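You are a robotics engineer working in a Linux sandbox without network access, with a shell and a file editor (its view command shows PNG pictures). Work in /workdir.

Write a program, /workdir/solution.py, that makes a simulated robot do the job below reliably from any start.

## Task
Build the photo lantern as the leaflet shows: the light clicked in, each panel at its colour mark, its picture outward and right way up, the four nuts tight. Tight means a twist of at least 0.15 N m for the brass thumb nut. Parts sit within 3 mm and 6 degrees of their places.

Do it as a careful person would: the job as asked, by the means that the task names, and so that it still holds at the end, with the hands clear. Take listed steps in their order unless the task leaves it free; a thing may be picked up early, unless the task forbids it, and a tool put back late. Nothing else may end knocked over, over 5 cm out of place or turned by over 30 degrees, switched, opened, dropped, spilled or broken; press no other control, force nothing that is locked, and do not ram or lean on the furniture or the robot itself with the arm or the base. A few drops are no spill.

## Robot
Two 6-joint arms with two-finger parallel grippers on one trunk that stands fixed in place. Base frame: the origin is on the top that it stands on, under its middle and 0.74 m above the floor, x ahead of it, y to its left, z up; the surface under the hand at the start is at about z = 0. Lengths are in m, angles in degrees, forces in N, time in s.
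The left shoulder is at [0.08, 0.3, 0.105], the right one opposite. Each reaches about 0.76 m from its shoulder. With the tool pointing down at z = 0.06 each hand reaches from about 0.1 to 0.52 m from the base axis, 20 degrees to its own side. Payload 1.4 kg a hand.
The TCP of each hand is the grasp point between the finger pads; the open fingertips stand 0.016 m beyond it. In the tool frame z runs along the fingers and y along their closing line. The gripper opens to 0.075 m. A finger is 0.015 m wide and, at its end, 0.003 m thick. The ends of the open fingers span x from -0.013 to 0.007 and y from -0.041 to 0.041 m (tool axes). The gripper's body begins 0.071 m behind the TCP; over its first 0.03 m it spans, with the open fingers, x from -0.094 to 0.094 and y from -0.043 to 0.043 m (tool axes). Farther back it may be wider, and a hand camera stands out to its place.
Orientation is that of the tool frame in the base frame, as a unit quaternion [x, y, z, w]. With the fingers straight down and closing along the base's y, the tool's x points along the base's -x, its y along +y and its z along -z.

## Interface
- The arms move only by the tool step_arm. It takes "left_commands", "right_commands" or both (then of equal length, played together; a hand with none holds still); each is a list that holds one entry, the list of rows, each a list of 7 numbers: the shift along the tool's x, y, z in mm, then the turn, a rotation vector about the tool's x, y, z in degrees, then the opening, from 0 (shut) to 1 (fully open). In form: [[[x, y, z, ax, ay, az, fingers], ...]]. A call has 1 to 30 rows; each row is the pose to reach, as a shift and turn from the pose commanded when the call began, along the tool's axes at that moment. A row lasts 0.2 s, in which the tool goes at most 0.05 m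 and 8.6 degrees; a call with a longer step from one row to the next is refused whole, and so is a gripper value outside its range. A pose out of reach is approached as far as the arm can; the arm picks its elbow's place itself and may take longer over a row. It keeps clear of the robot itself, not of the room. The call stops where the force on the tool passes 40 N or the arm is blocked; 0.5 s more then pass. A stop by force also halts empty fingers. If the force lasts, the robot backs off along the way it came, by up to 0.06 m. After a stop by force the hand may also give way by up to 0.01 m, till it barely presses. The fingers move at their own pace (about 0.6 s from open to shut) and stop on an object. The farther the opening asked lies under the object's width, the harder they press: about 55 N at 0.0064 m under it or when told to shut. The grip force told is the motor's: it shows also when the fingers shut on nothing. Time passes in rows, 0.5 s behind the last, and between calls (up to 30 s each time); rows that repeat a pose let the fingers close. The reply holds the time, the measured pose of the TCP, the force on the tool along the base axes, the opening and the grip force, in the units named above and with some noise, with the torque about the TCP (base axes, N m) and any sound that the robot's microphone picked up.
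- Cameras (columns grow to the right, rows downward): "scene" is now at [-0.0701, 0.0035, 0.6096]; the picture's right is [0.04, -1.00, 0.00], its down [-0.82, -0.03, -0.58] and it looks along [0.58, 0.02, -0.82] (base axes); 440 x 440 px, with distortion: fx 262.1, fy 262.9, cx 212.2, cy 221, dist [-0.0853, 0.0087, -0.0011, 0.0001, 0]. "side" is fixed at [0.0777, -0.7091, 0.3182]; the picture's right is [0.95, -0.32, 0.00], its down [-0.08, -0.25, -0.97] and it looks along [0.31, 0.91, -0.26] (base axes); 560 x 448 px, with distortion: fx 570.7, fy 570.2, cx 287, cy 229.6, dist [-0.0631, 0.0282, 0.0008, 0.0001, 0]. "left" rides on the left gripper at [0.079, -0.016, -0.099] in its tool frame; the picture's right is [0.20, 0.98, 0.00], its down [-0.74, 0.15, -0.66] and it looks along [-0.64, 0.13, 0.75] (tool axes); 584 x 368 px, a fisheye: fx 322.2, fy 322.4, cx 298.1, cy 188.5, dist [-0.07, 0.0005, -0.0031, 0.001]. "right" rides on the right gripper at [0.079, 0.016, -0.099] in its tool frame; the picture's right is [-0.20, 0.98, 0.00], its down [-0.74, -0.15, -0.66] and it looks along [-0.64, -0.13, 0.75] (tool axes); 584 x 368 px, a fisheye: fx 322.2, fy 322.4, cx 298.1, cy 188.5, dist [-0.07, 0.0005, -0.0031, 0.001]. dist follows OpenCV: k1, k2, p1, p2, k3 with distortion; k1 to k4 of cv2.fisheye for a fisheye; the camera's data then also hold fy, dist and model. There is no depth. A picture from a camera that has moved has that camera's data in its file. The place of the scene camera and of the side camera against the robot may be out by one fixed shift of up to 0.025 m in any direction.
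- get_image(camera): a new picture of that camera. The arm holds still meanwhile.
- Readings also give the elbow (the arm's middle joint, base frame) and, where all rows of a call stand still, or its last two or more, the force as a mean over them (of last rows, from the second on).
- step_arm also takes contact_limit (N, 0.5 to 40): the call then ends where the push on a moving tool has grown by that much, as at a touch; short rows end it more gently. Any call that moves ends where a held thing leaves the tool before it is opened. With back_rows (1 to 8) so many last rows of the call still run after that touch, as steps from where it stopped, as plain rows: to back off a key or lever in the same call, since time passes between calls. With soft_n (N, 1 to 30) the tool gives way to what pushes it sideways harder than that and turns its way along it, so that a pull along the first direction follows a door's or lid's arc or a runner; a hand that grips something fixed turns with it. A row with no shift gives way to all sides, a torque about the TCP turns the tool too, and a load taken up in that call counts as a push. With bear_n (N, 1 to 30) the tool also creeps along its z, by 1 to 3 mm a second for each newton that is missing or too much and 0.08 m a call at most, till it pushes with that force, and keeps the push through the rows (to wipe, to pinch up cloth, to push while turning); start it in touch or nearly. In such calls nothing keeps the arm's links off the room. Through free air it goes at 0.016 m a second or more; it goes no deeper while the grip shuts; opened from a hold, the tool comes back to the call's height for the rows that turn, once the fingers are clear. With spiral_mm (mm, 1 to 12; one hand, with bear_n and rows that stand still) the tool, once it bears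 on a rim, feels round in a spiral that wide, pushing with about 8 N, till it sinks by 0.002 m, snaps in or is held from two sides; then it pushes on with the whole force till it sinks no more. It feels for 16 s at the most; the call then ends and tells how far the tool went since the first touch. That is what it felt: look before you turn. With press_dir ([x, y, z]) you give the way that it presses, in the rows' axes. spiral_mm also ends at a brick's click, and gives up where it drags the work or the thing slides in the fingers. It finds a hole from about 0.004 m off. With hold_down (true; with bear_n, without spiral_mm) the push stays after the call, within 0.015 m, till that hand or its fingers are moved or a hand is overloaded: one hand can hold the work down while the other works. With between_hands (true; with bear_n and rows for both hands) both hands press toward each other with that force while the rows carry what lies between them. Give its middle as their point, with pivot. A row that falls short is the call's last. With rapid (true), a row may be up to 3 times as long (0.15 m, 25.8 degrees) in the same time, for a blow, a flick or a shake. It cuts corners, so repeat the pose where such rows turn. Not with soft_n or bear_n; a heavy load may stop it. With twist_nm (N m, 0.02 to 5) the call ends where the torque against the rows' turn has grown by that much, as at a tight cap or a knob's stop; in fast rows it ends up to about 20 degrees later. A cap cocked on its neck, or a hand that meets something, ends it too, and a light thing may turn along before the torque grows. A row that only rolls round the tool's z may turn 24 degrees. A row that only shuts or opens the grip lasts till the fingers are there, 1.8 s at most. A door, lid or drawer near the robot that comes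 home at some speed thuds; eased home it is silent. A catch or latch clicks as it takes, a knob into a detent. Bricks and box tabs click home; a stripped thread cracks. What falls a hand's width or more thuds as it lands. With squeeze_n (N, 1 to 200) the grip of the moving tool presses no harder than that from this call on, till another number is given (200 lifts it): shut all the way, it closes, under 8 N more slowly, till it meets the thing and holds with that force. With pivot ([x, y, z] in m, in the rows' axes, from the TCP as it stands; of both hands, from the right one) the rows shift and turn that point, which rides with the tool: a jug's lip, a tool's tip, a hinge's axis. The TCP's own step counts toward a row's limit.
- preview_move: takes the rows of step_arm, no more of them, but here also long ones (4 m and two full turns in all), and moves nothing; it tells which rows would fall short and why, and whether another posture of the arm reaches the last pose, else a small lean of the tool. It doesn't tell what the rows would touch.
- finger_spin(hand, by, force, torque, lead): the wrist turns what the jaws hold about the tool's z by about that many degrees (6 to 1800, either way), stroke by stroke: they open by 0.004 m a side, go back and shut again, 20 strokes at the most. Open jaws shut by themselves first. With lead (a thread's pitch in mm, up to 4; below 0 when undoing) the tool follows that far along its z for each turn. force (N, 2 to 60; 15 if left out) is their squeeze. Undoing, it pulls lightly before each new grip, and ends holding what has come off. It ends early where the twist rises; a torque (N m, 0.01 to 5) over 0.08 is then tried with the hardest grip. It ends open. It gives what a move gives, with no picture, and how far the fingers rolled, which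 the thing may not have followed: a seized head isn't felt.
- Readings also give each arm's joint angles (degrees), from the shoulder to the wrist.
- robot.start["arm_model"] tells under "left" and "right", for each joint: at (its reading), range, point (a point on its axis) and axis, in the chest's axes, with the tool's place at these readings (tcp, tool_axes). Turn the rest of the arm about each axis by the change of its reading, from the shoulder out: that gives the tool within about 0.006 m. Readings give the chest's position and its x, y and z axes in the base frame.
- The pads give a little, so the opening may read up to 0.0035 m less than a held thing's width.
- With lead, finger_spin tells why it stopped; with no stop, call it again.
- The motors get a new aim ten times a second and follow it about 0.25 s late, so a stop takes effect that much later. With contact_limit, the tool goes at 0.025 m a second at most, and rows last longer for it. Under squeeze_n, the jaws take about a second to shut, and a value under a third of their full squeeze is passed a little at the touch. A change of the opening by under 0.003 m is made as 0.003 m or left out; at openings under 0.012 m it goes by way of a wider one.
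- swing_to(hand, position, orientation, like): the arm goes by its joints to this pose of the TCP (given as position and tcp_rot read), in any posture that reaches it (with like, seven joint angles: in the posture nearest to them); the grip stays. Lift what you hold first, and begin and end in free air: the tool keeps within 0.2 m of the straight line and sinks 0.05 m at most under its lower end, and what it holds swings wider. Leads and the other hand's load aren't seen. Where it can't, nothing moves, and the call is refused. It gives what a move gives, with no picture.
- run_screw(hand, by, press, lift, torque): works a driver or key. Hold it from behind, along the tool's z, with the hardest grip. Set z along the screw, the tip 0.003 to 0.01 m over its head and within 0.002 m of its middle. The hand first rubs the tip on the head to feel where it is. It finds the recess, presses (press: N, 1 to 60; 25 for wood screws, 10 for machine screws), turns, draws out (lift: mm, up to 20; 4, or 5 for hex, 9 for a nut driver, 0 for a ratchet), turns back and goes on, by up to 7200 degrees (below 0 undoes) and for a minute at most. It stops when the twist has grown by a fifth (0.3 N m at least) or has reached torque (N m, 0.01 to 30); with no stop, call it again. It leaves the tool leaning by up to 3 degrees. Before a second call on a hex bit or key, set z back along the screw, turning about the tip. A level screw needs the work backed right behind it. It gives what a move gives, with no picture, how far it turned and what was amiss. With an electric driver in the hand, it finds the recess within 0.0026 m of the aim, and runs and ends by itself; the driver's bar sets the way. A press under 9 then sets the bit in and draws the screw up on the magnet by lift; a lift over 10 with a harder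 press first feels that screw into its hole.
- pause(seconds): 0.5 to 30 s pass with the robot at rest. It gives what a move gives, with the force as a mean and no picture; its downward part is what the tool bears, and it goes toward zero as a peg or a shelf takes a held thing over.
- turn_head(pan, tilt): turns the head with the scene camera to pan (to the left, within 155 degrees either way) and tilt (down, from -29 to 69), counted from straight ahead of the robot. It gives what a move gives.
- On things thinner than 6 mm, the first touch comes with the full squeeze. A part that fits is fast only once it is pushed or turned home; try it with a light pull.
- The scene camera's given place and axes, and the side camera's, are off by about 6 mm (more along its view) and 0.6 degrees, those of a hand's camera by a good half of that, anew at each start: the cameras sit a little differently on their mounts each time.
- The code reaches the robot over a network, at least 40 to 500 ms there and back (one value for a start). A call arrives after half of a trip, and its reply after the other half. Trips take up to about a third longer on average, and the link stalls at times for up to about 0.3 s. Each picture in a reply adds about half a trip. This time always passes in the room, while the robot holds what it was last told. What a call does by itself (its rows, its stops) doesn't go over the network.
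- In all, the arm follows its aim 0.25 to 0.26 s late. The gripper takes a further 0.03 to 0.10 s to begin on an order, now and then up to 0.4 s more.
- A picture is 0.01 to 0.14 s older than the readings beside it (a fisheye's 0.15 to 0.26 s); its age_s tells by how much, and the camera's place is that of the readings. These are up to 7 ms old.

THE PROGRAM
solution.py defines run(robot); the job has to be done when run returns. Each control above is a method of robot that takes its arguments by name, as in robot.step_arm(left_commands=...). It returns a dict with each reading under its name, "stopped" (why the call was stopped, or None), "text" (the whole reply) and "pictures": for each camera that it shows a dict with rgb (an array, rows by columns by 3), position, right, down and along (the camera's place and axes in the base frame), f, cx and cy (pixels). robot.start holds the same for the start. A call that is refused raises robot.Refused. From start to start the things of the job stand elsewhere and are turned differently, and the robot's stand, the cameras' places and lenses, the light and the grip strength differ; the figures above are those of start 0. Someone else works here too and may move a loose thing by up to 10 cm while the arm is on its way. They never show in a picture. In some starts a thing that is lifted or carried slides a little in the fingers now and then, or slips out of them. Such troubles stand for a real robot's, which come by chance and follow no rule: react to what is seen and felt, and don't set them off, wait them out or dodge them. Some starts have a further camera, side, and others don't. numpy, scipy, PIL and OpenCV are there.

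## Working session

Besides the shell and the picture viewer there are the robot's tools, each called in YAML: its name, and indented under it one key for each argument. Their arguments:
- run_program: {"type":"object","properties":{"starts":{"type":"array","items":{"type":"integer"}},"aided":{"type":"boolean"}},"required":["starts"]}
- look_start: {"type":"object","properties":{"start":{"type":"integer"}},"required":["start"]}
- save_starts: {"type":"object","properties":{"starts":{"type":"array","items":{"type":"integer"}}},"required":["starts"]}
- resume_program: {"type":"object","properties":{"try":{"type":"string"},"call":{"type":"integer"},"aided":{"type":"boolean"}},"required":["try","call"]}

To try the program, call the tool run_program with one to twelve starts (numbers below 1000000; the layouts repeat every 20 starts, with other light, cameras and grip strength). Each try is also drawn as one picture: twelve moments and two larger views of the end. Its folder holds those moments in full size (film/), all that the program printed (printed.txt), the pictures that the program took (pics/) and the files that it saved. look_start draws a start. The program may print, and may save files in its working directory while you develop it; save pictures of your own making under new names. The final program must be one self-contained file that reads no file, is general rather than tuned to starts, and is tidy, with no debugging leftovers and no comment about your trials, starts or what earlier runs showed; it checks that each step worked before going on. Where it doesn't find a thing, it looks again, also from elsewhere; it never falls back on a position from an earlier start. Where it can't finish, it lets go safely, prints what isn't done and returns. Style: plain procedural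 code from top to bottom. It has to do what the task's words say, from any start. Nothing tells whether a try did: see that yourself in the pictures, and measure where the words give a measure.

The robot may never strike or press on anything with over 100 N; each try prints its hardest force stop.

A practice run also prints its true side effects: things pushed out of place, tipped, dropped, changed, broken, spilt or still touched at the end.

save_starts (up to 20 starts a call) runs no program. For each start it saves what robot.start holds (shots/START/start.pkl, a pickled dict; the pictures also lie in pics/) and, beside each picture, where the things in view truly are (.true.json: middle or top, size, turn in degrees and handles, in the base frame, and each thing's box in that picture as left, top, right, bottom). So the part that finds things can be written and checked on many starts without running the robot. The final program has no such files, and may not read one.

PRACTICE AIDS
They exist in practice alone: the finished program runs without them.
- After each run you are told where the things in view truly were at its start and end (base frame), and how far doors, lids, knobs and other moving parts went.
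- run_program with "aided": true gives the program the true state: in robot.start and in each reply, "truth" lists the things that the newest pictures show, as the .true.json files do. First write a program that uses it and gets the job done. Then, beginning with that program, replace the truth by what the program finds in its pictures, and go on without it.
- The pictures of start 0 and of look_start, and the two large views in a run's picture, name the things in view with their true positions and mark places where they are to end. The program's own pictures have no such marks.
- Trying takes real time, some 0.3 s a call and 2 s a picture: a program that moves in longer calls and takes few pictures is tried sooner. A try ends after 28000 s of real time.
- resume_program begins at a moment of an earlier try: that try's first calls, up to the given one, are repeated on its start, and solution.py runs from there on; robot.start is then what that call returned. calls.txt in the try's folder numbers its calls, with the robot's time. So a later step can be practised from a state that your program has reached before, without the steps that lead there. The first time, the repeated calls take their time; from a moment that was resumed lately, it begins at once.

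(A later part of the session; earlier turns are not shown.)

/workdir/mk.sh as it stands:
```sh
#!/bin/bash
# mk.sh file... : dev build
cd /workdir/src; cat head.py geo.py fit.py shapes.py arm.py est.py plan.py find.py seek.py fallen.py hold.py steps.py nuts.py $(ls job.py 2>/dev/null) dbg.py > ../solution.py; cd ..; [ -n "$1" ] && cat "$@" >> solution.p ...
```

```bash
cd /workdir && cat src/est.py src/shapes.py
```

```text
# ---------------------------------------------------------------- what is known of arms and things

# One Gaussian holds the kit's place, each arm's errors and every part's pose, six numbers to a block.
belief = {"x": np.zeros(0), "P": np.zeros((0, 0)), "blocks": {}}
things = {}
# These two are no things to see, only bounds to keep out of.
BOUNDS = ("room", "robot")
FINGERS, WRIST, JOINT = {1: finger_shape(1), -1: finger_shape(-1)}, wrist_shape(), joint_shape()
CAMERAS = {"left": camera_shape(-17), "right": camera_shape(17)}
DRIFT = np.array([0.4, 0.4, 0.4, 0.12, 0.12, 0.12])


def reset_block(name, sigma):
    """Gives a block (a new one if need be) the value zero and this spread or covariance."""
    if name not in belief["blocks"]:
        n = len(belief["x"])
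        belief["blocks"][name] = slice(n, n + 6)
        belief["x"] = np.pad(belief["x"], (0, 6))
        belief["P"] = np.pad(belief["P"], (0, 6))
    block = belief["blocks"][name]
    belief["x"][block] = 0
    belief["P"][block, :] = 0
    belief["P"][:, block] = 0
    loosen(name, sigma)


def loosen(name, sigma):
    block = belief["blocks"][name]
    belief["P"][block, block] += np.diag(np.square(sigma)) if np.ndim(sigma) == 1 else sigma


def value(name, x=None):
    return (belief["x"] if x is None else x)[belief["blocks"][name]]


def spread(name):
    return np.sqrt(np.diag(belief["P"])[belief["blocks"][name]])


def set_up_belief(kit):
    link["kit"] = kit
    reset_block("kit", (15, 15, 0.5, 0.1, 0.1, 2))
    for hand in HANDS:
        reset_block(hand + " mount", (4, 3, 5, 0.3, 0.3, 0.3))
        reset_block(hand + " joints", (0.7, 0.7, 0.7, 3.5, 3, 3))
        reset_block(hand + " foot", (3, 3, 3, 0.4, 0.8, 0.4))
        reset_block(hand + " drift", DRIFT)


def from_robot(x=None):
    """The robot's frame, seen from the kit's."""
    return inv(link["kit"] @ nudge(value("kit", x)))


def tool_at(hand, q, x=None):
    """Where the tool truly is, in the kit's frame, when the joints read q."""
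    arm = arms[hand]
    T, points, axes = chain(hand, q)
    centres = np.array([(points[1] + points[2]) / 2, (points[2] + points[3]) / 2, points[4], carry(T, (0, 0, -100))])
    weights = np.array([1.2, 1.0, 0.6, 0.8]) * 9.81e-3
    load = np.zeros(6)
    for j in range(1, 6):
        lever = weights[min(j - 1, 3):] @ (centres[min(j - 1, 3):] - points[j])
        load[j] = axes[j, 1] * lever[0] - axes[j, 0] * lever[1]
    offsets = value(hand + " joints", x)
    true = chain(hand, q + offsets + arm["slack"] - arm["q"] + FLEX * load)[0]
    true[:3, 3] += arm["home"][:3, 3] - chain(hand, arm["at"] + offsets)[0][:3, 3]
    return nudge(value(hand + " foot", x)) @ from_robot(x) @ true @ nudge(value(hand + " drift", x))


def tool(hand, x=None):
    return tool_at(hand, arms[hand]["q"], x)


def mount_of(hand, x=None):
    mount, error = arms[hand]["mount"], value(hand + " mount", x)
    return pose(mount[:3, 3] + error[:3], rot(error[3:]) @ mount[:3, :3])


def put(name, T, sigma, hand=None, shape=None, middle=None):
    """Sets a thing's pose: in the kit's frame, or in the frame of the tool that holds it."""
    thing = things.setdefault(name, {"middle": np.zeros(3)})
    thing.update(pose=T, hand=hand)
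    if shape is not None:
        thing["shape"] = shape
    if middle is not None:
        thing["middle"] = np.array(middle, float)
    reset_block(name, sigma)


def holder(name):
    return things[name]["hand"] if name in things else None


def along_axes(T, sigma):
    """The covariance of a thing at T whose spread is given along the axes of the frame that T is in."""
    R = np.kron(np.eye(2), T[:3, :3])
    return R.T @ np.diag(np.square(sigma)) @ R


def doubt_of(name, sigma):
    """That covariance for a known thing: along the tool's axes if it is held, else along the kit's."""
    return along_axes(things[name]["pose"], sigma)


def in_holder(name, x=None):
    thing = things[name]
    return thing["pose"] @ pose(thing["middle"]) @ nudge(value(name, x)) @ pose(-thing["middle"])


def place_of(name, x=None):
    hand = holder(name)
    return tool(hand, x) @ in_holder(name, x) if hand else in_holder(name, x)


def in_camera(hand, name, x=None):
    if holder(name) == hand:
        return inv(mount_of(hand, x)) @ in_holder(name, x)
    return inv(tool(hand, x) @ mount_of(hand, x)) @ place_of(name, x)


def arm_parts(hand, q, gap):
    """The shapes and poses of an arm's fingers, wrist, camera, last joints and forearm."""
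    T = tool_at(hand, q)
    joints = carry(from_robot(), chain(hand, q)[1])
    balls = [joints[4], joints[3], (2 * joints[3] + joints[2]) / 3, (joints[3] + 2 * joints[2]) / 3]
    parts = [(CAMERAS[hand], T), (WRIST, T)] + [(FINGERS[s], T @ pose((0, s * gap / 2, 0))) for s in (1, -1)]
    return parts + [(JOINT, pose(ball)) for ball in balls]


def blockers_for(hand, q=None):
    """Everything that can stand in the way of a hand's camera, by name, posed in that camera."""
    q = arms[hand]["q"] if q is None else q
    T = tool_at(hand, q)
    parts = arm_parts(hand, q, arms[hand]["gap"])[1:4]
    parts += arm_parts(other(hand), arms[other(hand)]["q"], arms[other(hand)]["gap"])
    parts = dict(enumerate(parts))
    for name, thing in things.items():
        if name not in BOUNDS:
            parts[name] = (thing["shape"], T @ in_holder(name) if thing["hand"] == hand else place_of(name))
    back = inv(T @ mount_of(hand))
    return {name: (shape, back @ T) for name, (shape, T) in parts.items()}


def all_but(parts, *names):
    return [part for name, part in parts.items() if name not in names]


def look(hand):
    """A picture of a hand's camera at rest; the unmodelled part of the arm's error fades with the way gone."""
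    arm = arms[hand]
    for _ in range(3):
        before = chain(hand, arm["q"])[0]
        pic = dict(link["robot"].get_image(camera=hand)["pictures"][hand], hand=hand)
        now = stated_pose(pic) @ inv(arm["mount"])
        note_joints(hand, solve(hand, lambda q: chain(hand, q)[0], now, arm["q"])[0])
        if np.linalg.norm((now - before)[:3, 3]) < 0.8:
            break
        log("   retake", np.linalg.norm((now - before)[:3, 3]))  #DBG
    gone = difference(now, arm["seen_from"])
    arm["seen_from"] = now
    keep = np.exp(-0.15 - np.linalg.norm(gone[:3]) / 150 - np.linalg.norm(gone[3:]) / 50)
    block = belief["blocks"][hand + " drift"]
    belief["x"][block] *= keep
    belief["P"][block, :] *= keep
    belief["P"][:, block] *= keep
    loosen(hand + " drift", DRIFT * np.sqrt(1 - keep ** 2))
    log_pic(pic)  #DBG
    return pic


def linearise(measure, names):
    """The slope of measure(x) over the named blocks."""
    x = belief["x"]
    first = measure(x)
    H = np.zeros((len(first), len(x)))
    for name in names:
        for k in range(len(x))[belief["blocks"][name]]:
            moved = x.copy()
            moved[k] += 0.01
            H[:, k] = (measure(moved) - first) / 0.01
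    return H


def condition(H, S, change, after):
    """Takes in that a measure with slope H and covariance S is now known to differ by change, within after."""
    gain = belief["P"] @ H.T @ np.linalg.inv(S)
    belief["x"] = belief["x"] + gain @ change
    P = belief["P"] - gain @ (S - after) @ gain.T
    belief["P"] = (P + P.T) / 2


def blocks_between(hand, name):
    names = [hand + " mount", name]
    if holder(name) != hand:
        names += ["kit"] + [h + part for h in (hand, holder(name)) if h for part in (" joints", " foot", " drift")]
    return names


def match(shots, name):
    """Fits a thing to pictures, each given with what blocks its view.

    Returns the share of its edges found (0 if too few), and what that would teach."""
    shape, middle = things[name]["shape"], pose(things[name]["middle"])
    hands = [pic["hand"] for pic, _ in shots]
    expected = [in_camera(hand, name) @ middle for hand in hands]
    H = np.vstack([linearise(lambda x: six(inv(T) @ in_camera(hand, name, x) @ middle), blocks_between(hand, name))
                   for hand, T in zip(hands, expected)])
    S = H @ belief["P"] @ H.T + np.diag([0.1, 0.1, 0.1, 0.08, 0.08, 0.08] * len(shots)) ** 2
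    for k, T in enumerate(expected):
        depth = inv(T)[:3, 3] * (0.25 + np.linalg.norm(T[:3, 3]) / 1000) / (2 * shape["radius"])
        S[6 * k:6 * k + 3, 6 * k:6 * k + 3] += np.outer(depth, depth)
    L = np.linalg.cholesky(S)
    views = [(pic, shape, lambda z, T=T, rows=rows: T @ nudge(rows @ z) @ inv(middle), blockers)
             for (pic, blockers), T, rows in zip(shots, expected, np.split(L, len(shots)))]
    z, cov, share, count = fit(views, np.ones(len(L)), wide=True)
    good = share >= 0.5 and count >= 12 and z @ z < 45
    log_sight(name, views, z, L, share, count, good)  #DBG
    return share * good, (H, S, L @ z, L @ cov @ L.T)


def sight(pics, name, doubt=None):
    """Takes in where pictures show a thing; it may have moved by doubt, a covariance, if that fits clearly better.

    Returns the share of its edges found, 0 if it isn't there, and None if it is out of view."""
    shots = [(pic, all_but(blockers_for(pic["hand"]), name)) for pic in pics]
    shots = [(pic, blockers) for pic, blockers in shots
             if len(visible_pieces(pic, things[name]["shape"], in_camera(pic["hand"], name), blockers)) >= 16]
    if not shots:
        return None
    share, lesson = match(shots, name)
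    if doubt is not None and share < 0.93:
        before = belief["P"].copy()
        loosen(name, doubt)
        moved, other_lesson = match(shots, name)
        if moved > share + (0.06 if len(shots) > 1 else 0.12):
            log("   MOVED", name, other_lesson[2][:6])  #DBG
            condition(*other_lesson)
            loosen(name, doubt * 0.3 ** 2)
            share, lesson = match(shots, name)
        else:
            belief["P"] = before
    if share:
        condition(*lesson)
    return share


def observe(hands, *names, doubt=None):
    """Takes pictures, finds the cameras' places from the board and the base, and then sights the named things.

    The first of them may have moved by doubt; tells how well that one was seen."""
    pics = [look(hand) for hand in hands]
    for name in ("board", "base"):
        for pic in pics:
            sight([pic], name)
    for name in names[1:]:
        sight(pics, name)
    return sight(pics, names[0], doubt) if names else None


# ---------------------------------------------------------------- the kit and the gripper

# The kit's frame has its origin on the table under the middle of the base, and x toward the leaflet.
SIDES = {"green": 0, "blue": 90, "red": 180, "yellow": 270}
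RODS = rect(0, 0, 45, 45)
PINS = rect(93, 185, 31, 35)
STANDS = rect(60.5, -206, 33, 54)
MAT_TOP, FLOOR, BASE_TOP, RING_TOP, ROD_TOP = 10.0, 22.0, 25.3, 29.25, 126.0
LIGHT_SEAT, POST_TOP, ROOF_TOP = 26.5, 113.0, 118.0
POSTS, PANELS, NUTS = (["%s %d" % (kind, k) for k in range(4)] for kind in ("post", "panel", "nut"))
POST_HEIGHT, PANEL_HEIGHT, NUT_HEIGHT, NUT_WIDTH, ROOF_PLATE = 91.0, 87.7, 17.0, 22.9, 5.0
# A finger from its tip back: z, x of its sloping edge, y of its pad and y of its back.
FINGER_PROFILE = np.array([(14.7, -5.5, -0.15, 2.8), (0.5, -18.7, 0, 5.3), (-12.5, -30.4, 0.75, 7.65),
                           (-29.5, -46.1, 1.85, 14.75), (-44.5, -60, 2.8, 21)])
FINGER_FRONT = 5.5


def board_shape():
    shape = new_shape()
    add_outline(shape, rect(22.2, 0, 132.7, 317.5), MAT_TOP, DARK, 15)
    add_outline(shape, rect(0, 0, 67.9, 67.9), 17.9, DARK, 7, FAR)
    add_outline(shape, rect(0, 0, 67.9, 67.9), MAT_TOP, DARK, 7, NEAR)
    add_block(shape, rect(0, 0, 67.9, 67.9), MAT_TOP, 17.9)
    add_block(shape, rect(22, 0, 135, 320), 0, MAT_TOP - 0.3)
    for x, y in STANDS:
        add_block(shape, rect(x, y, 8, 30), MAT_TOP, 24)
    for x, y in PINS:
        add_block(shape, rect(x, y, 2, 2), MAT_TOP, 28)
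    return shape


def room_shape():
    """The table, and the space that the leaflet takes behind the board."""
    shape = new_shape()
    add_block(shape, rect(0, 0, 900, 900), -30, -0.5)
    add_solid(shape, [(x, y, z) for x, z in ((174, 0), (310, 300), (480, 0)) for y in (-300, 300)])
    return shape


def robot_shape():
    """In the robot's frame: the space round its feet and its mast that it keeps its hands out of."""
    shape = new_shape()
    for y, radius, height in ((300, 80, 140), (-300, 80, 140), (0, 48, 600)):
        add_block(shape, ring(60 * abs(y) / 300, y, radius, 12), 0, height)
    return shape


def base_shape(roofed=False):
    """Under the roof little is seen of it but the ends of its rods, which then get more edges."""
    shape = new_shape()
    for colour, yaw in SIDES.items():
        add_outline(shape, rect(55.4, 0, 5.45, 23.9) @ turn(yaw)[:2, :2].T, 26.3, TINTS[colour])
    add_outline(shape, rect(0, 0, 59.55, 59.55), BASE_TOP, WARM, 7, FAR)
    add_block(shape, rect(0, 0, 59.55, 59.55), MAT_TOP, BASE_TOP - 0.5)
    add_circle(shape, 0, 0, RING_TOP, 26.15, COOL, 24, FAR)
    add_circle(shape, 0, 0, BASE_TOP, 26.15, COOL, 24, NEAR)
    add_circle(shape, 0, 0, RING_TOP, 22.2, WARM, 24, NEAR)
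    add_circle(shape, 0, 0, BASE_TOP, 22.2, WARM, 24, FAR)
    for x, y in RODS:
        add_barrel(shape, x, y, BASE_TOP, 112, 2, thin=True)
        add_barrel(shape, x, y, 112, ROD_TOP - 1, 2, thin=True)
        if roofed:
            add_circle(shape, x, y, ROD_TOP, 2, ANY, 12)
            shape["barrels"] += [(x, y, z, z + 3.5, 2, ANY, False) for z in (119, 120.5, 122)]
    return shape


def light_shape():
    """Like every part, it has its origin in the middle of its foot."""
    shape = new_shape()
    add_circle(shape, 0, 0, 15.2, 21.95, ANY, 28)
    add_circle(shape, 0, 0, 0, 21.95, ANY, 28)
    add_barrel(shape, 0, 0, 0, 15.2, 21.95)
    add_circle(shape, 0, 0, 20.1, 17.5, ANY, 16, NEAR)
    add_block(shape, ring(0, 0, 17), 15.2, 19.3)
    shape["domes"].append((19.5, 17.2, 3.0))
    return shape


def post_shape():
    """Its corners are bevelled, and each face has a dark slot."""
    shape = new_shape()
    top = np.array([0, 0, POST_HEIGHT])
    quarter = np.array([(10, 2.3, 0), (10, 9.3, 0), (9.3, 10, 0), (2.3, 10, 0), (2.3, 6.1, 0), (-2.3, 6.1, 0)])
    corners = []
    for R in map(turn, (0, 90, 180, 270)):
        points = quarter @ R.T
        corners += [points[1, :2], points[2, :2]]
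        for k in (0, 2, 4):
            inward = unit(np.cross((0, 0, 1), points[k + 1] - points[k]))
            add_line(shape, points[k] + top, points[k + 1] + top, inward, ANY, 3, margin=0.4)
            if k < 4:
                add_line(shape, points[k], points[k + 1], (0, 0, 1), ANY, 3)
        for k, face in ((1, (1, 0, 0)), (1, (0.7, 0.7, 0)), (2, (0.7, 0.7, 0)), (2, (0, 1, 0))):
            add_line(shape, points[k], points[k] + top, -R @ face, ANY, 7, FAR)
        for y in (2.3, -2.3):
            add_line(shape, R @ (10, y, 0), R @ (10, y, 0) + top, R @ (0, -np.sign(y), 0), DARK, 9)
    add_circle(shape, 0, 0, POST_HEIGHT, 2.8, DARK, 8)
    add_block(shape, corners, 0, POST_HEIGHT)
    return shape


def panel_shape():
    """Its picture faces along x."""
    shape = new_shape()
    add_box(shape, rect(0, 0, 1.45, 38.4), 0, PANEL_HEIGHT, ANY, 5)
    return shape


def roof_shape():
    shape = new_shape()
    add_box(shape, rect(0, 0, 59.7, 59.7), 0, ROOF_PLATE, ANY, 8)
    for x, y in RODS:
        add_circle(shape, x, y, ROOF_PLATE, 3.3, ANY, 10)
    add_outline(shape, rect(0, 0, 29, 29), ROOF_PLATE, ANY, 10)
    add_solid(shape, [(*c, ROOF_PLATE) for c in rect(0, 0, 28.5, 28.5)] + [(*c, 15) for c in rect(0, 0, 5, 5)])
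    for z, r, side in ((36.1, 6.9, BOTH), (33.2, 9.95, BOTH), (23.3, 9.95, NEAR)):
        add_circle(shape, 0, 0, z, r, ANY, 12, side)
    add_barrel(shape, 0, 0, 23.3, 33.2, 9.95)
    add_block(shape, ring(0, 0, 6.5, 8), 15, 36)
    return shape


def nut_shape():
    shape = new_shape()
    for z, r in ((NUT_HEIGHT, 11.45), (7.1, 11.45), (0, 6.0)):
        add_circle(shape, 0, 0, z, r, ANY, 24 if r > 10 else 14)
    for z in (0, NUT_HEIGHT):
        add_circle(shape, 0, 0, z, 2.7, DARK, 8)
    add_barrel(shape, 0, 0, 7.1, NUT_HEIGHT, 11.45)
    add_barrel(shape, 0, 0, 0, 7.1, 6.0)
    return shape


# For each kind of part: its shape; the height of its grip and its width there; whether it has flat faces there;
# how much wider the fingers open for it and from how high they come down; and the doubt of its pose (mm, degrees)
# where it lies and where it belongs.
KINDS = {
    "light": dict(shape=light_shape(), grip=15.5, width=44.0, flat=False, spare=14.0, rise=35.0,
                  doubt=(3, 3, 0.2, 0.2, 0.2, 0.1), seat=(0.5, 0.5, 1, 1.5, 1.5, 0.1)),
    "post": dict(shape=post_shape(), grip=45.5, width=20.0, flat=True, spare=14.0, rise=45.0,
                 doubt=(1, 1, 0.2, 0.3, 0.3, 2), seat=(0.6, 0.6, 0.5, 0.4, 0.4, 2)),
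    "panel": dict(shape=panel_shape(), grip=70.0, width=3.0, flat=True, spare=14.0, rise=32.0,
                  doubt=(1, 1.5, 0.2, 0.2, 1.5, 1), seat=(0.5, 0.6, 1, 0.2, 0.3, 0.5)),
    "roof": dict(shape=roof_shape(), grip=29.0, width=20.0, flat=False, spare=14.0, rise=35.0,
                 doubt=(2, 2, 1, 1, 1, 2), seat=(0.8, 0.8, 1, 0.5, 0.5, 0.8)),
    "nut": dict(shape=nut_shape(), grip=12.0, width=NUT_WIDTH, flat=False, spare=10.0, rise=30.0,
                doubt=(2, 2, 0.3, 0.3, 0.3, 1), seat=(0.5, 0.5, 1.5, 0.7, 0.7, 0.1))}


def kind_of(name):
    return name.split()[0]


def open_fingers_shape(gap):
    """The silhouettes of both fingers, as a hand's own camera sees them when they are open."""
    shape = new_shape()
    for side in (1, -1):
        inner = [(x, side * (gap / 2 + pad), z) for z, x, pad, _ in FINGER_PROFILE[:4]]
        outer = [(FINGER_FRONT, side * (gap / 2 + back), z) for z, _, _, back in FINGER_PROFILE]
        for chain_of_points, way in ((inner, side), (outer, -side)):
            for a, b in zip(chain_of_points, chain_of_points[1:]):
                add_line(shape, a, b, (0, way, 0), ANY, 3.5)
        tip = (FINGER_FRONT, inner[0][1], inner[0][2])
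        add_line(shape, tip, inner[0], (0, 0, -1), ANY, 3)
        add_line(shape, tip, outer[0], (0, 0, -1))
    return shape


def finger_shape(side):
    """In the tool's axes, with its pad at y = 0."""
    shape = new_shape()
    rows = [*FINGER_PROFILE, (-50, -94, 3, 24), (-62, -94, 3, 25)]
    for part in (rows[:3], rows[2:5], rows[4:]):
        add_solid(shape, [(x, side * y, z) for z, far, pad, back in part
                          for x in (FINGER_FRONT, far) for y in (pad, back)])
    return shape


def wrist_shape():
    shape = new_shape()
    add_block(shape, rect(-44, 0, 50, 43), -87, -61)
    add_block(shape, ring(-44, 0, 32, 8), -200, -87)
    return shape


def camera_shape(y):
    shape = new_shape()
    add_solid(shape, [(x, y * k + dy, z) for x, k in ((-15, 0), (75, 1)) for dy in (-8, 8) for z in (-121, -108)])
    add_solid(shape, [(x, y + dy, z) for x, z in ((63, -113), (85, -93), (106, -113), (85, -134)) for dy in (-18, 18)])
    return shape


def joint_shape():
    """A ball that holds a joint's motor or a length of the forearm."""
    shape = new_shape()
    add_solid(shape, [(*c, z) for z, r in ((-48, 20), (-20, 50), (20, 50), (48, 20)) for c in ring(0, 0, r, 8)])
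    shape["points"] = shape["points"][::6]
    return shape
```

```bash
cd /workdir && cat src/nuts.py src/find.py fake.py fk.sh src/exp20.py src/exp21.py sm.sh
```

```text
# ---------------------------------------------------------------- the nuts

KNURL = np.array([0, 0, 14.0])
PITCH = 0.8
# The twist (N m) that a nut is given, well over the 0.15 that it needs.
TIGHT = 0.32
LANTERN = ("board", "base", "roof", *POSTS, *PANELS)


def at_rod(rod, height, yaw, lean):
    """The tool's pose with its pads on the knurl of a nut whose foot is at this height on a rod."""
    return on_base(pose((*rod, height))) @ grip(KNURL, yaw, lean)


def widest_sweep(hand, name, rod):
    """The stances (bearing, lean) of the longest clockwise stroke that a hand can make round a rod."""
    around = {key: part for key, part in fixtures().items() if key != name}
    best = []
    for lean in (24, 30, 18, 36, 42):
        sweep = []
        for yaw in bearing(hand, rod) + np.arange(75, -76, -10):
            free = ease_at(hand, [at_rod(rod, ROOF_TOP + 2, yaw, lean)], NUT_WIDTH + 10, around, LANTERN, 0.9) > 0.9
            sweep = sweep + [(yaw, lean)] if free else []
            best = max(best, sweep, key=len)
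        if len(best) > 13:
            break
    return np.array(best)


def arc(hand, rod, height, first, last, step, near):
    path = []
    for yaw, lean in np.linspace(first, last, int(np.linalg.norm(last - first) / step) + 2)[1:]:
        near = need(hand, at_rod(rod, height, yaw, lean), near)
        path.append(near)
    return path


def stance(hand):
    """The bearing and the lean of a hand's fingers."""
    T = tool_at(hand, arms[hand]["goal"])
    ahead = np.cross(T[:3, 1], (0, 0, 1))
    return np.array([heading(ahead), np.degrees(np.arctan2(T[:3, 2] @ ahead, -T[2, 2]))])


def stroke(hand, rod, height, first, last):
    """Opens the fingers, swings them back round the rod to first, grips and turns to last."""
    here = [arms[hand]["goal"]] * 2
    now = first + wrap(stance(hand) - first)
    back = arc(hand, rod, height, now, first, 17, here[0])
    forth = arc(hand, rod, height, first, last, 14, back[-1])
    jaws = [NUT_WIDTH + 10] * (len(here + back) + 1) + [NUT_WIDTH - 4.5] * (len(forth) + 2)
    play(hand, lead_along(hand, here + back + back[-1:] * 3 + forth), jaws, rapid=True)


def firm_stroke(hand, rod, first, last, twist):
    """Turns a nut in short steps with the hardest grip; True once it resists with this twist."""
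    set_jaws(hand, NUT_WIDTH + 10)
    follow(hand, arc(hand, rod, ROOF_TOP, first + wrap(stance(hand) - first), first, 7, arms[hand]["goal"]))
    set_jaws(hand, 0)
    for q in arc(hand, rod, ROOF_TOP, first, last, 5, arms[hand]["goal"]):
        follow(hand, [q])
        log_stroke(hand, "f")  #DBG
        if arms[hand]["torque"][2] > twist:
            return True
    return False


def set_nut(name, goal):
    """Sets a nut on its rod, collar down, and starts it on the thread."""
    entry, rod = ROD_TOP - ROOF_TOP, goal[:2, 3]
    take(name, lambda start: [(hand, grip(KNURL, yaw, lean), pose((*rod, ROOF_TOP), turn(bearing(hand, rod) + end - yaw)))
                              for lean in (24, 30, 18, 36, 42, 12) for hand in nearest_hands(start[:3, 3])
                              for end in (25, 0, 55) for yaw in bearing(hand, start[:3, 3]) + ASIDE - rvec(start)[2]],
         entry + CARRY, (*LANTERN, "room"))
    hand, goal = holder(name), things[name]["goal"]
    turned = [reach(hand, holding(name, on_base(goal) @ pose(R=turn(-angle))))[0] for angle in (30, 60)]
    bring(name, on_base(goal), entry, ["base", "roof"], turned)
    enter(name, lambda: on_base(goal, entry), [(0, 0, 0)], (0.6, 0.6), 7, 2)
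    height = place_of(name)[2, 3]
    path = [arms[hand]["goal"]]
    for angle in range(6, 61, 6):
        q, margin = reach(hand, holding(name, on_base(pose((*rod, height - 3), turn(-angle) @ goal[:3, :3]))), path[-1])
        if margin < 2:
            break
        path.append(q)
    follow(hand, path)
    let_go(name, np.ones(6), 26)


def nut_height(name, hand):
    """How far a nut on its rod stands over the roof, seen by the other hand's camera."""
    loosen(name, (0.2, 0.2, 0.7, 0.2, 0.2, 0.1))
    if not observe([other(hand)], name, "roof"):
        log("   nut not seen")  #DBG
    log("   height", (inv(place_of("roof")) @ place_of(name))[2, 3] - ROOF_PLATE)  #DBG
    return (inv(place_of("roof")) @ place_of(name))[2, 3] - ROOF_PLATE


def tighten(name, goal):
    """Runs a nut down its rod, stroke by stroke, with the hand that turns it best."""
    rod = goal[:2, 3]
    near = min(HANDS, key=lambda hand: np.linalg.norm(tool(hand)[:2, 3] - rod))
    sweeps = {hand: widest_sweep(hand, name, rod) for hand in HANDS}
    hand = max(HANDS, key=lambda hand: len(sweeps[hand]) + 4.5 * (hand == near))
    if len(sweeps[hand]) < 5:
        raise Failed("there is no room to turn the %s" % name)
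    first, last = sweeps[hand][[0, -1]]
    if hand != near:
        rest(near)
    height = place_of(name)[2, 3]
    travel(hand, at_rod(rod, height + 24, *(first + last) / 2), NUT_WIDTH + 22)
    later = [reach(hand, at_rod(rod, ROOF_TOP, *between))[0] for between in np.linspace(first, last, 5)]
    go_and_watch(other(hand), np.array([*rod, height + 8]), [name, "roof"], later)
    observe(HANDS, name, "roof")
    for above in (10, 0):
        glide(hand, at_rod(rod, height + above, *(first + last) / 2), 6, NUT_WIDTH + 12)
        learn_sag(hand, 0.8)
    log("sweep", hand, first, last, nut_truth())  #DBG
    drop = PITCH * (first - last)[0] / 360
    twists = []
    for _ in range(6):
        for _ in range(int(max(nut_height(name, hand), 0) / drop + 1.3)):
            stroke(hand, rod, max(place_of(name)[2, 3] - 1.5, ROOF_TOP), first, last)
            twists.append(arms[hand]["torque"][2])
            things[name]["pose"] = lifted(things[name]["pose"], -min(drop, place_of(name)[2, 3] - ROOF_TOP))
        log("   twists", np.array(twists), nut_truth())  #DBG
        if nut_height(name, hand) < 0.7 and firm_stroke(hand, rod, first, last, np.median(twists[:8]) + TIGHT):
            break
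    else:
        raise Failed("the %s didn't get tight" % name)
    ease(hand)
    set_jaws(hand, NUT_WIDTH + 12)
    draw_off(hand, 24)
    if not sits(name, goal, 1.8):
        raise Failed("the %s isn't down on the roof" % name)
    after_tight(name)  #DBG


# ---------------------------------------------------------------- finding the kit

def colour_masks(pic):
    """Where a picture shows each of the four colours of the marks and panels."""
    hue, saturation, light = cv2.split(cv2.cvtColor(pic["rgb"], cv2.COLOR_RGB2HSV).astype(int))
    masks = {"green": (hue > 38) & (hue < 88) & (saturation > 70),
             "blue": (hue > 98) & (hue < 130) & (saturation > 70),
             "red": ((hue < 6) | (hue > 170)) & (saturation > 140),
             "yellow": (hue > 18) & (hue < 33) & (saturation > 165)}
    return {colour: (mask & (light > 25)).astype(np.float32) for colour, mask in masks.items()}


def mark_score(masks, pixels_of):
    """How well the four colour marks match, where pixels_of gives the pixels of a point of the base."""
    total = 0
    for colour, yaw in SIDES.items():
        mask = cv2.GaussianBlur(masks[colour], (0, 0), 1.2)
        on = sum(sample(mask, pixels_of(turn(yaw) @ (55.4, y, 26))) for y in np.linspace(-18, 18, 5)) / 5
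        off = sum(sample(mask, pixels_of(turn(yaw) @ (x, y, 26))) for x in (36, 76) for y in (-10, 10)) / 4
        total = total + np.sqrt(np.maximum(on - off, 0))
    return total


def kit_in_scene(pic):
    """The base's pose in the robot's frame, roughly, from the head's camera; None if it isn't seen."""
    back, masks = inv(stated_pose(pic)), colour_masks(pic)
    grid = np.stack([*np.meshgrid(np.arange(120, 560, 4.0), np.arange(-300, 300, 4.0))], -1)
    grid = np.dstack([grid, 0 * grid[..., 0]])
    best = (1.6, None)
    for yaw in range(-42, 43, 6):
        score = mark_score(masks, lambda p: project(pic, carry(back, grid + turn(yaw) @ p)))
        if score.max() > best[0]:
            best = (score.max(), pose(grid.reshape(-1, 3)[score.argmax()], turn(yaw)))
    log("kit in scene", best[0], None if best[1] is None else six(best[1]))  #DBG
    return best[1]


def align_scene(pic):
    """The kit's pose in the head's camera, from the edges of the board and the base."""
    T = inv(stated_pose(pic)) @ link["kit in scene"]
    views = [(pic, shape, lambda x: T @ nudge(x), []) for shape in (board_shape(), base_shape())]
    x, _, share, _ = fit(views, (8, 8, 12, 0.8, 0.8, 2), wide=True)
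    log("   scene", share, x)  #DBG
    if share > 0.5:
        link["kit in scene"] = link["kit in scene"] @ nudge(x)
    return inv(stated_pose(pic)) @ link["kit in scene"]


def spot_base(pic):
    """Takes in where the colour marks lie in a hand's picture, however far from where they were expected."""
    hand = pic["hand"]
    shifts = np.stack(np.meshgrid(np.arange(-110, 111, 2.0), np.arange(-110, 111, 2.0)), -1)
    T = in_camera(hand, "base")
    score = mark_score(colour_masks(pic), lambda p: project(pic, carry(T, p)) + shifts)
    log("spot", hand, score.max(), shifts.reshape(-1, 2)[score.argmax()])  #DBG
    if score.max() < 1.8:
        return False
    found = project(pic, carry(T, (0, 0, 26))) + shifts.reshape(-1, 2)[score.argmax()]
    for noise in (20.0, 5.0):
        def pixel(x):
            return project(pic, carry(in_camera(hand, "base", x), (0, 0, 26)))
        H = linearise(pixel, blocks_between(hand, "base"))
        condition(H, H @ belief["P"] @ H.T + noise ** 2 * np.eye(2), found - pixel(belief["x"]), np.zeros((2, 2)))
    return True


def sight_fingers(pic):
    """Learns from the open fingers in its picture how a hand's camera sits on its mount."""
    hand = pic["hand"]
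    put("fingers", pose(), (0.5, 0.2, 0.5, 0.1, 0.1, 0.1), hand, open_fingers_shape(arms[hand]["gap"]))
    shape = things["fingers"]["shape"]
    T = in_camera(hand, "fingers")
    H = linearise(lambda x: six(inv(T) @ in_camera(hand, "fingers", x)), [hand + " mount", "fingers"])
    del things["fingers"]
    S = H @ belief["P"] @ H.T
    L = np.linalg.cholesky(S)
    z, cov, share, count = fit([(pic, shape, lambda z: T @ nudge(L @ z), [])], np.ones(6), reaches=(6, 4, 2), wide=True)
    log("   fingers", hand, share, count, L @ z)  #DBG
    if share > 0.75:
        condition(H, S, L @ z, L @ cov @ L.T)
    return share > 0.75


def calibrate(hand):
    """Learns an arm's errors from several views of the base."""
    side = SIDE_OF[hand]
    ahead = bearing(hand, (0, 0))
    good, mounted = 0, sight_fingers(dict(link["robot"].start["pictures"][hand], hand=hand))
    for yaw, lean, spin, distance in ((0, 20, 0, 300), (10, 30, -45, 290), (-10, 30, 50, 290), (5, 14, 0, 250)):
        T = view_pose(hand, (0, 0, 26), facing(ahead + yaw * side, lean, spin * side), distance, 20)
        T[2, 3] = max(T[2, 3], 185)
        q, margin = reach(hand, T)
        if margin < 1:
            continue
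        travel(hand, q)
        pic = look(hand)
        mounted = mounted or sight_fingers(pic)
        if good or spot_base(pic):
            good += bool(sight([pic], "base"))
            sight([pic], "board")
    log("calibrated", hand, good, *[value(hand + k) for k in (" mount", " joints", " foot")], value("kit"))  #DBG
    if good < 2:
        raise Failed("the base wasn't found with the %s hand's camera" % hand)


def find_kit(robot):
    set_up_arms(robot)
    for gaze in (None, (0, 55), (0, 42), (25, 52), (-25, 52)):
        if gaze:
            robot.turn_head(pan=gaze[0], tilt=gaze[1])
        pic = dict((robot.get_image(camera="scene") if gaze else robot.start)["pictures"]["scene"])
        kit = kit_in_scene(pic)
        if kit is not None:
            break
    else:
        raise Failed("the lantern's base wasn't found")
    link["kit in scene"] = kit
    align_scene(pic)
    set_up_belief(kit)
    put("base", pose(), np.full(6, 0.01), shape=base_shape(), middle=(0, 0, 50))
    put("board", pose(), (0.3, 0.3, 0.1, 0.03, 0.03, 0.1), shape=board_shape())
    put("room", pose(), np.zeros(6), shape=room_shape())
    put("robot", from_robot(), np.zeros(6), shape=robot_shape())
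    for name, pin in zip(POSTS, PINS):
        put(name, pose((*pin, MAT_TOP)), (0.8, 0.8, 0.2, 0.4, 0.4, 2), None, KINDS["post"]["shape"], (0, 0, 45))
    for name, stand in zip(PANELS, STANDS):
        put(name, pose((*stand, MAT_TOP), turn(180)), (1.2, 2, 0.2, 0.2, 2, 1), None, KINDS["panel"]["shape"], (0, 0, 10))
    for hand in HANDS:
        now = tool(hand)
        glide(hand, pose(now[:3, 3] + (-6, 0, 45), rot((0, -12, 0)) @ now[:3, :3]), 20)
        follow(hand, joint_path(hand, arms[hand]["goal"], rest_joints(hand)))
    for hand in HANDS:
        calibrate(hand)
        rest(hand)
    put("robot", from_robot(), np.zeros(6))


"""dry run of solution.py on an arm with plain deadband and static pictures (checks reach and syntax)"""
import sys,pickle,numpy as np,os,json
g={};exec(compile(open('/workdir/solution.py').read(),'solution.py','exec'),g)
st=pickle.load(open(f'/workdir/shots/{sys.argv[1]}/start.pkl','rb'))
os.makedirs('/tmp/f'+sys.argv[1]+'',exist_ok=True);os.chdir('/tmp/f'+sys.argv[1]+'');open('log.txt','w')
class R:
    start=st;Refused=ValueError
    def __init__(s): s.T={h:g['read_pose'](st,h) for h in g['HANDS']};s.op={h:.075 for h in s.T};s.t=0;s.w={};s.q={};s.a={};s.n=0
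    def Q(s,h):
        if h not in s.q:s.q[h]=g['arms'][h]['at'].copy();s.a[h]=s.q[h].copy()
        return s.q[h]
    def rep(s):
        r=dict(stopped=None,text='heard: snap' if g['DBG'].get('pressed') else '',time=s.t);s.n+=1
        for h in s.T:
            q=s.Q(h);T=g['chain'](h,q)[0]
            r.update({h+'_position':T[:3,3]/1000,h+'_tcp_rot':g['Rotation'].from_matrix(T[:3,:3]).as_quat(),h+'_joint angles':np.insert(q,2,0),h+'_opening':s.op[h],h+'_contact_force':[0,0,0],h+'_gripper_force':0,h+'_ft_torque':[0,0,.5*(s.n%9==0)]})
        return r
    def pause(s,**k):return s.rep()
    def step_arm(s,**k):
        s.fast=getattr(s,'fast',0)+bool(k.get('rapid'))
        for h in s.T:
            if h+'_commands' in k:
                s.last=h
                s.Q(h);rows=np.array(k[h+'_commands'][0]);s.t+=len(rows)*.2+.5
                for row in rows:
                    s.a[h]=g['solve'](h,lambda q:g['chain'](h,q)[0],s.T[h]@g['nudge'](row),s.a[h])[0]
                    s.q[h]=np.clip(s.q[h],s.a[h]-g['FRICTION'],s.a[h]+g['FRICTION'])
                    s.op[h]=row[6]*.075 if row[6]>0 else g['DBG'].get('width',0)/1000
                s.T[h]=s.T[h]@g['nudge'](rows[-1]);assert len(rows)<=30 and np.linalg.norm(np.diff(np.vstack([np.zeros(7),rows]),axis=0)[:,3:6],axis=1).max()<(25 if k.get('rapid') else 8.6)
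        return s.rep()
    def get_image(s,camera):
        s.n+=1;p=dict(st['pictures'][camera])
        if camera=='scene':return dict(pictures={camera:p})
        C=g['chain'](camera,s.Q(camera))[0]@g['arms'][camera]['mount']
        p.update(position=C[:3,3]/1000,right=C[:3,0],down=C[:3,1],along=C[:3,2]);return dict(pictures={camera:p})
st['truth']=json.load(open(f'/workdir/shots/{sys.argv[1]}/pics/000_scene.true.json'))['things']
b=[o for o in st['truth'] if o['name']=='lantern base'][0]['centre']
g['spot_base']=lambda p:True;g['sight']=lambda *a,**k:1.0;g['match']=lambda *a:(1.0,None);g['kit_in_scene']=lambda p:g['pose']((b[0]*1000,b[1]*1000,0));g['DBG']['fake']=True
pick=g['pick']
def p2(hand,name,G):g['DBG']['width']=g['KINDS'][name.split()[0]]['width'];return pick(hand,name,G)
pr=g['press']
def press(*a):g['DBG']['pressed']=1;return pr(*a)
g['press']=press
g['pick']=p2
sv=g['spots_in']
def spots(pic,T,f,*a):
    r=sv(pic,T,f,*a)
    if f!='nut':return r
    tr=[g['carry'](g['from_robot'](),np.array(o['centre'])*1000) for o in st['truth'] if 'nut' in o['name']]
    r=[x for x in r if min(np.hypot(*(x[:2]-t[:2])) for t in tr)<15];n=sum(k.startswith('nut') and g['place_of'](k)[2,3]>90 for k in g['things']);r.sort(key=lambda x:x[1]);return r[n:]
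g['spots_in']=spots
r=R();g['run'](r);print('time',round(r.t),'calls',r.n);print(''.join(l for l in open('log.txt') if not any(w in l for w in('survey','  [',' [ ','stroke','scene','TEXT','home','lower','arrived','sank','held at','route','fingers','calibrated')) or 'grip' in l)[-int(sys.argv[2]) if len(sys.argv)>2 else -1200:])
#!/bin/bash
# fk.sh layouts...: dry runs, two at a time
export OMP_NUM_THREADS=1
printf '%s\n' "$@" | xargs -P2 -I{} sh -c "(timeout 400 python3 /workdir/fake.py {} 1 | head -2 | tr '\n' ' '; grep -E 'FAILED|grip|sweep|stand' /tmp/f{}/log.txt | sed -E 's/^\[[0-9]+\] //; s/(\.[0-9]{2})[0-9]+/\1/g; s/fingers.*//; s/grip //; s/(sweep \w+) \[ *(\S+) +(\S+) *\] \[ *(\S+).*/\1 \3 \2..\4/; s/ +/ /g' | tr '\n' '|'; echo) > /tmp/o{}.txt 2>&1"
for n in "$@"; do echo "== $n $(cat /tmp/o$n.txt)"; done
# drop tests
_follow=follow
def follow(hand, path, jaws=None):
    load=load_of(hand); rng=DBG.setdefault('rng',np.random.default_rng(int(link['robot'].start['pictures']['scene']['rgb'].sum())%9973))
    if load and len(path)>6 and sys._getframe(1).f_code.co_name=='travel' and sys._getframe(2).f_code.co_name!='touch_down' and kind_of(load[0]) in DROPS and load[0] not in DBG.setdefault('dropped',[]):
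        DBG['dropped'].append(load[0]); k=int(rng.uniform(.1,.8)*len(path))+1
        _follow(hand,path[:k],jaws); log('DROP',load[0],six(place_of(load[0])))
        set_jaws(hand,things[load[0]]['width']+6); set_jaws(hand,things[load[0]]['width']+6); set_jaws(hand,0)
        raise Failed('dropped')
    _follow(hand,path,jaws)
import sys
DROPS=('light','post')
def dev_steps(steps): return steps[:5]
# drop data
def main(robot):
    find_kit(robot); loose.extend(["light","roof",*NUTS]); panels=panels_by_colour(); survey('light')
    rng=np.random.default_rng(int(robot.start['pictures']['scene']['rgb'].sum())%9973); out=[]
    steps=leaflet(panels)
    for _,name,goal,fit in steps[1:9]:
        try:
            tried.clear()
            if name in POSTS:
                take(name, lambda start: [(hand, grip((0, 0, 64), yaw, lean), goal @ pose(R=turn(end - yaw))) for lean in (22, 28, 34, 40, 46) for hand in HANDS for yaw in (0, -90, 90) for end in (0, -90, 90)], 126, ("base",)); g=things[name]['goal']
            else:
                take_panel(name,goal,110,[]); g=goal
            hand=holder(name); T=holding(name,lifted(g,120)); path=route(hand,need(hand,T,reach(hand,T)[0]),20)
            k=int(rng.uniform(0,.9)*len(path))+1
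            follow(hand,path[:k]); log('DROP',name,six(place_of(name)))
            for _ in range(2): set_jaws(hand,things[name]['width']+6)
            p=place_of(name)[:3,3]; del things[name]
            draw_off(hand,40)
            pic,T=overview(); tr=DBG['truth']; views=[(pic,T)]
            for target in sorted([(-60, -170), (-60, 170), (70, -130), (70, 130), (0,0)],key=lambda t:np.hypot(*(p[:2]-t)))[:2]:
                v=view_from(nearest_hands(target)[0], np.array([*target, MAT_TOP]))
                if v: views.append(v)
            log('TRUTH',name,[(o['name'],o['centre'],o.get('yaw'),o.get('tilt')) for o in tr if kind_of(name) in o['name']])
            out.append(dict(name=name,p=p,truth=tr,views=[({k:v for k,v in pic.items() if isinstance(k,str) and k not in('colours','slopes')},T) for pic,T in views],things={n:place_of(n) for n in things}))
            pickle.dump(out,open('drops.pkl','wb'))
        except Failed as e: log('FAILED',e)
#!/bin/bash
# sm.sh NNN : troubles of each try of a batch
for d in $(ls -d runs/$1_* | sort -V); do echo "== ${d#runs/} $(grep CHECKP $d/log.txt | tail -1 | awk '{print $3,$1,$5,$7,$8}') $(grep -c "] FINISHED" $d/log.txt)"; grep -E "FAILED|LOST|heard: (th|cr)|MOVED" $d/log.txt | sed -E "s/ +/ /g; s/TEXT //; s/; the commanded.*//; s/stopped in row//g" | cut -c1-${W:-100} | awk '{k=$0; sub(/^\[[0-9]+\]/,"",k); if(k!=p)print; p=k}' | head -${N:-9}; done
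```

```bash
cd /workdir && cat t55.py; cat env.py; cat ed.py; cat replay.py | head -60; grep -n "^def \|^[A-Z_, ]* = " src/fit.py
```

```text
import pickle,sys,time
from env import *
out=pickle.load(open('/tmp/fallen_panel.pkl','rb')); shape=KINDS['panel']['shape']; M=pose(shape['centre'])
print(arms and 0, setup(0) and arms['left']['limits'].T)
for (s,name),P in out.items():
    if (s,name) in ((2,'panel 3'),(4,'panel 0')): continue
    d=[d for d in pickle.load(open(f'runs/020_start{s}/drops.pkl','rb')) if d['name']==name][0]; setup(s)
    for n,X in d['things'].items():
        if kind_of(n) in ('panel','roof','nut'): put(n,X,np.zeros(6),shape=KINDS[kind_of(n)]['shape'])
    for n,rod in zip(POSTS,RODS):put(n,pose((*rod,FLOOR)),np.zeros(6),shape=post_shape())
    X=P[0]; around=fixtures(); res={}; t=time.time()
    for k in range(4):
        half=(43.85,38.4)[k%2]
        for along in (0,24,-24):
          for lean in (0,25,-25,50,-50):
            for yaw in (90,-90):
              for beta in (0,15,-15,30,-30,45,-45):
                G=M@pose(R=rot((90*k,0,0)))@pose((0,along,half-9),facing(yaw,lean))@pose(R=rot((beta,0,0)))@pose(-PAD)
                T=X@G
                if T[2,2]>-0.35 or T[2,2]>(X@G@pose(R=rot((-beta,0,0))))[2,2]+1e-6 or along*lean*yaw>0: continue
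                for hand in HANDS:
                    if res.get(abs(beta),(0,))[0]>=1: continue
                    sc=ease_at(hand,[T,T@pose((0,0,-30))],18,around,('board','room'),res.get(abs(beta),(0.2,))[0])
                    if sc>res.get(abs(beta),(0.2,))[0]: res[abs(beta)]=(round(sc,2),hand[0],round(np.degrees(np.arcsin(-T[2,2]))))
    print(s,name,'slope %.0f'%np.degrees(np.arccos(abs(X[2,0]))),carry(X,shape['centre']).round(),{k:(float(v[0]),*v[1:]) for k,v in sorted(res.items())},'%.0fs'%(time.time()-t))
"""setup(n): namespace of solution.py with the kit of layout n placed, no robot"""
import pickle,json,numpy as np
exec(compile(open('/workdir/solution.py').read(),'solution.py','exec'))
DBG['logfile']='/dev/null'
def setup(n):
    st=pickle.load(open(f'/workdir/shots/{n}/start.pkl','rb'))
    st['truth']=json.load(open(f'/workdir/shots/{n}/pics/000_scene.true.json'))['things']
    class R: start=st
    things.clear();belief.update(x=np.zeros(0),P=np.zeros((0,0)),blocks={})
    set_up_arms(R);b=[o for o in st['truth'] if o['name']=='lantern base'][0]['centre']
    set_up_belief(pose((b[0]*1000,b[1]*1000,0)))
    put("base", pose(), np.full(6, 0.01), shape=base_shape(), middle=(0, 0, 50))
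    put("board", pose(), np.zeros(6), shape=board_shape())
    put("room", pose(), np.zeros(6), shape=room_shape());put("robot", from_robot(), np.zeros(6), shape=robot_shape())
    for h in HANDS:
        arms[h]['q']=rest_joints(h);arms[h]['goal']=arms[h]['q'].copy();arms[h]['slack']=arms[h]['q'].copy()
    return st
def lantern():
    for n,rod in zip(POSTS,RODS):put(n,pose((*rod,FLOOR)),np.zeros(6),shape=post_shape())
    for n,c in zip(PANELS,SIDES):put(n,pose(R=turn(SIDES[c]))@pose((45,0,BASE_TOP)),np.zeros(6),shape=panel_shape())
    put('roof',pose((0,0,POST_TOP)),np.zeros(6),shape=roof_shape())
def sub(f,a,b,n=1):
    f='/workdir/'+f
    s=open(f).read(); assert s.count(a)>=1,(f,a); open(f,'w').write(s.replace(a,b) if n==0 else s.replace(a,b,n))
"""replay(run_dir, hook=None, sol=None, upto=None): runs the run's solution.py (or sol) against the recorded replies. returns globals"""
import sys,pickle,numpy as np,os
class End(BaseException):pass
def load(run):
    f=open(run+'/log.pkl','rb');st=pickle.load(f);calls=[]
    if isinstance(st,tuple):return st
    while True:
        try:calls.append(pickle.load(f))
        except Exception:return st,calls
def replay(run,hook=None,sol=None,upto=None,patch=None,before=None):
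    run=os.path.abspath(run);g={};f=sol or run+'/solution.py';exec(compile(open(f).read(),f,'exec'),g)
    st,calls=load(run)
    os.makedirs('/tmp/replay',exist_ok=True);g['DBG']['logfile']='/tmp/replay/log.txt';open('/tmp/replay/log.txt','w')
    g['DBG']['hook']=(lambda *a:hook(g,*a)) if hook else (lambda *a:None)
    class R:
        start=st;Refused=ValueError;i=0
        def __getattr__(s,k):
            def call(**kw):
                if R.i>=len(calls) or (upto and R.i+g['DBG'].get('first',0)>=upto):raise End()
                if before:before(g,R.i+g['DBG'].get('first',0),k,kw)
                c=calls[R.i];R.i+=1
                if c[0]!=k:print('replay diverges at',R.i,k,c[0]);raise End()
                return c[2]
            return call
    if patch:patch(g)
    cwd=os.getcwd();os.chdir('/tmp/replay')
    rec=g['Recorder'](R());g['link']['robot']=rec
    try:g['main'](rec)
    except End:pass
    finally:os.chdir(cwd)
    return g
4:ANY, BRIGHT, DARK = (0, 0, 0), (1, 0, 0), (-1, 0, 0)
5:WARM, COOL = (0.6, 0.8, 0), (-0.6, -0.8, 0)
7:BOTH, FAR, NEAR = 0, 1, -1
8:GAMMA = 2.0
9:TINTS = {"red": (-0.2, 0.4, -0.9), "green": (0, -0.6, 0.8), "blue": (0, -1, 0), "yellow": (0.4, 0.7, 0.6)}
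12:def new_shape():
17:def add_line(shape, a, b, inward=(0, 0, 0), tint=ANY, step=5.0, side=BOTH, margin=0.7):
27:def add_outline(shape, corners, z, tint=ANY, step=5.0, side=BOTH):
34:def add_circle(shape, x, y, z, r, tint=ANY, n=20, side=BOTH):
42:def add_solid(shape, corners):
58:def add_block(shape, corners, z0, z1):
62:def add_barrel(shape, x, y, z0, z1, r, tint=ANY, thin=False):
68:def add_box(shape, corners, z0, z1, tint=ANY, step=6.0):
77:def ring(x, y, r, n=16):
82:def rect(x, y, dx, dy):
86:def pieces(shape, eye):
88:    E = shape["edges"]
89:    E = E[((eye - E[:, :3]) * E[:, 6:9]).sum(1) * E[:, 12] >= 0]
117:def hidden(points, blockers, margin=0.0, skip=0.0):
134:def in_picture(pic, uv, border=4):
141:def visible_pieces(pic, shape, T, blockers):
142:    E = pieces(shape, inv(T)[:3, 3])
143:    X = carry(T, E[:, :3])
145:    E, X = E[keep], X[keep]
153:def colours(pic):
161:def contrast_gain(light):
167:def piece_geometry(pic, E, T):
177:def edge_profiles(pic, E, T, reach):
200:def find_edges(pic, E, T, reach):
214:def edge_maps(pic, blur):
231:def search(views, x, sigma, tries=1500):
236:        E = visible_pieces(pic, shape, place(x), blockers)
238:            E = E[:: len(E) // 260 + 1]
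265:def fit(views, sigma, start=None, reaches=(4, 3, 2), wide=False):
279:            E = visible_pieces(pic, shape, place(x), blockers)
```

```bash
cd /workdir && export OMP_NUM_THREADS=1; ./mk.sh; timeout 550 python3 t55.py 2>&1 | tail -16
```

```text
       [  -0.  ,    1.  ,    0.01, -296.3 ],
       [   0.02,    0.01,   -1.  ,  121.8 ],
       [   0.  ,    0.  ,    0.  ,    1.  ]]), 'q': array([ -0.  , -17.26,  90.37,  78.03,  90.  ,  -0.  ]), 'aim': array([ 0.36, 25.87, 73.7 , 81.81, 89.58,  0.35]), 'goal': array([ -0.  , -17.26,  90.37,  78.03,  90.  ,  -0.  ]), 'slack': array([ -0.  , -17.26,  90.37,  78.03,  90.  ,  -0.  ]), 'sag': array([0., 0., 0., 0., 0., 0.]), 'jaws': 75.0, 'gap': 75.1}} [[-148.  -88.    2.  -88.    2. -118.]
 [ 173.  118.  175.   88.  178.  118.]]
0 panel 0 slope 58 [-28. -66.  43.] {15: (0.75, 'r', 29), 30: (0.78, 'r', 35), 45: (0.92, 'r', 39)} 1s
0 panel 2 slope 3 [ -32. -134.   12.] {30: (0.24, 'r', 31), 45: (0.31, 'r', 47)} 2s
0 panel 1 slope 19 [  84. -113.   23.] {15: (0.68, 'r', 24), 30: (0.8, 'r', 38), 45: (0.98, 'r', 52)} 2s
0 panel 3 slope 3 [  41. -205.   25.] {30: (0.96, 'r', 33), 45: (1.0, 'r', 48)} 1s
1 panel 0 slope 20 [  5. 120.  30.] {45: (0.81, 'r', 53)} 2s
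1 panel 2 slope 2 [126.  45.  11.] {45: (0.28, 'l', 46)} 2s
1 panel 1 slope 30 [  4. -73.  34.] {45: (0.5, 'r', 27)} 2s
1 panel 3 slope 19 [  43. -223.   25.] {15: (0.93, 'r', 33), 30: (1.0, 'r', 48), 45: (1.0, 'r', 63)} 1s
2 panel 1 slope 30 [-10. -28.  48.] {30: (0.72, 'l', 41), 45: (0.53, 'l', 40)} 2s
4 panel 2 slope 16 [ -69. -124.   23.] {30: (1.0, 'r', 40), 45: (1.0, 'r', 59)} 1s
4 panel 1 slope 5 [-31. -96.  26.] {30: (0.49, 'l', 35), 45: (0.94, 'r', 43)} 2s
4 panel 3 slope 25 [ -23. -129.   31.] {15: (0.67, 'r', 21), 30: (1.0, 'l', 45), 45: (1.0, 'l', 58)} 1s
```

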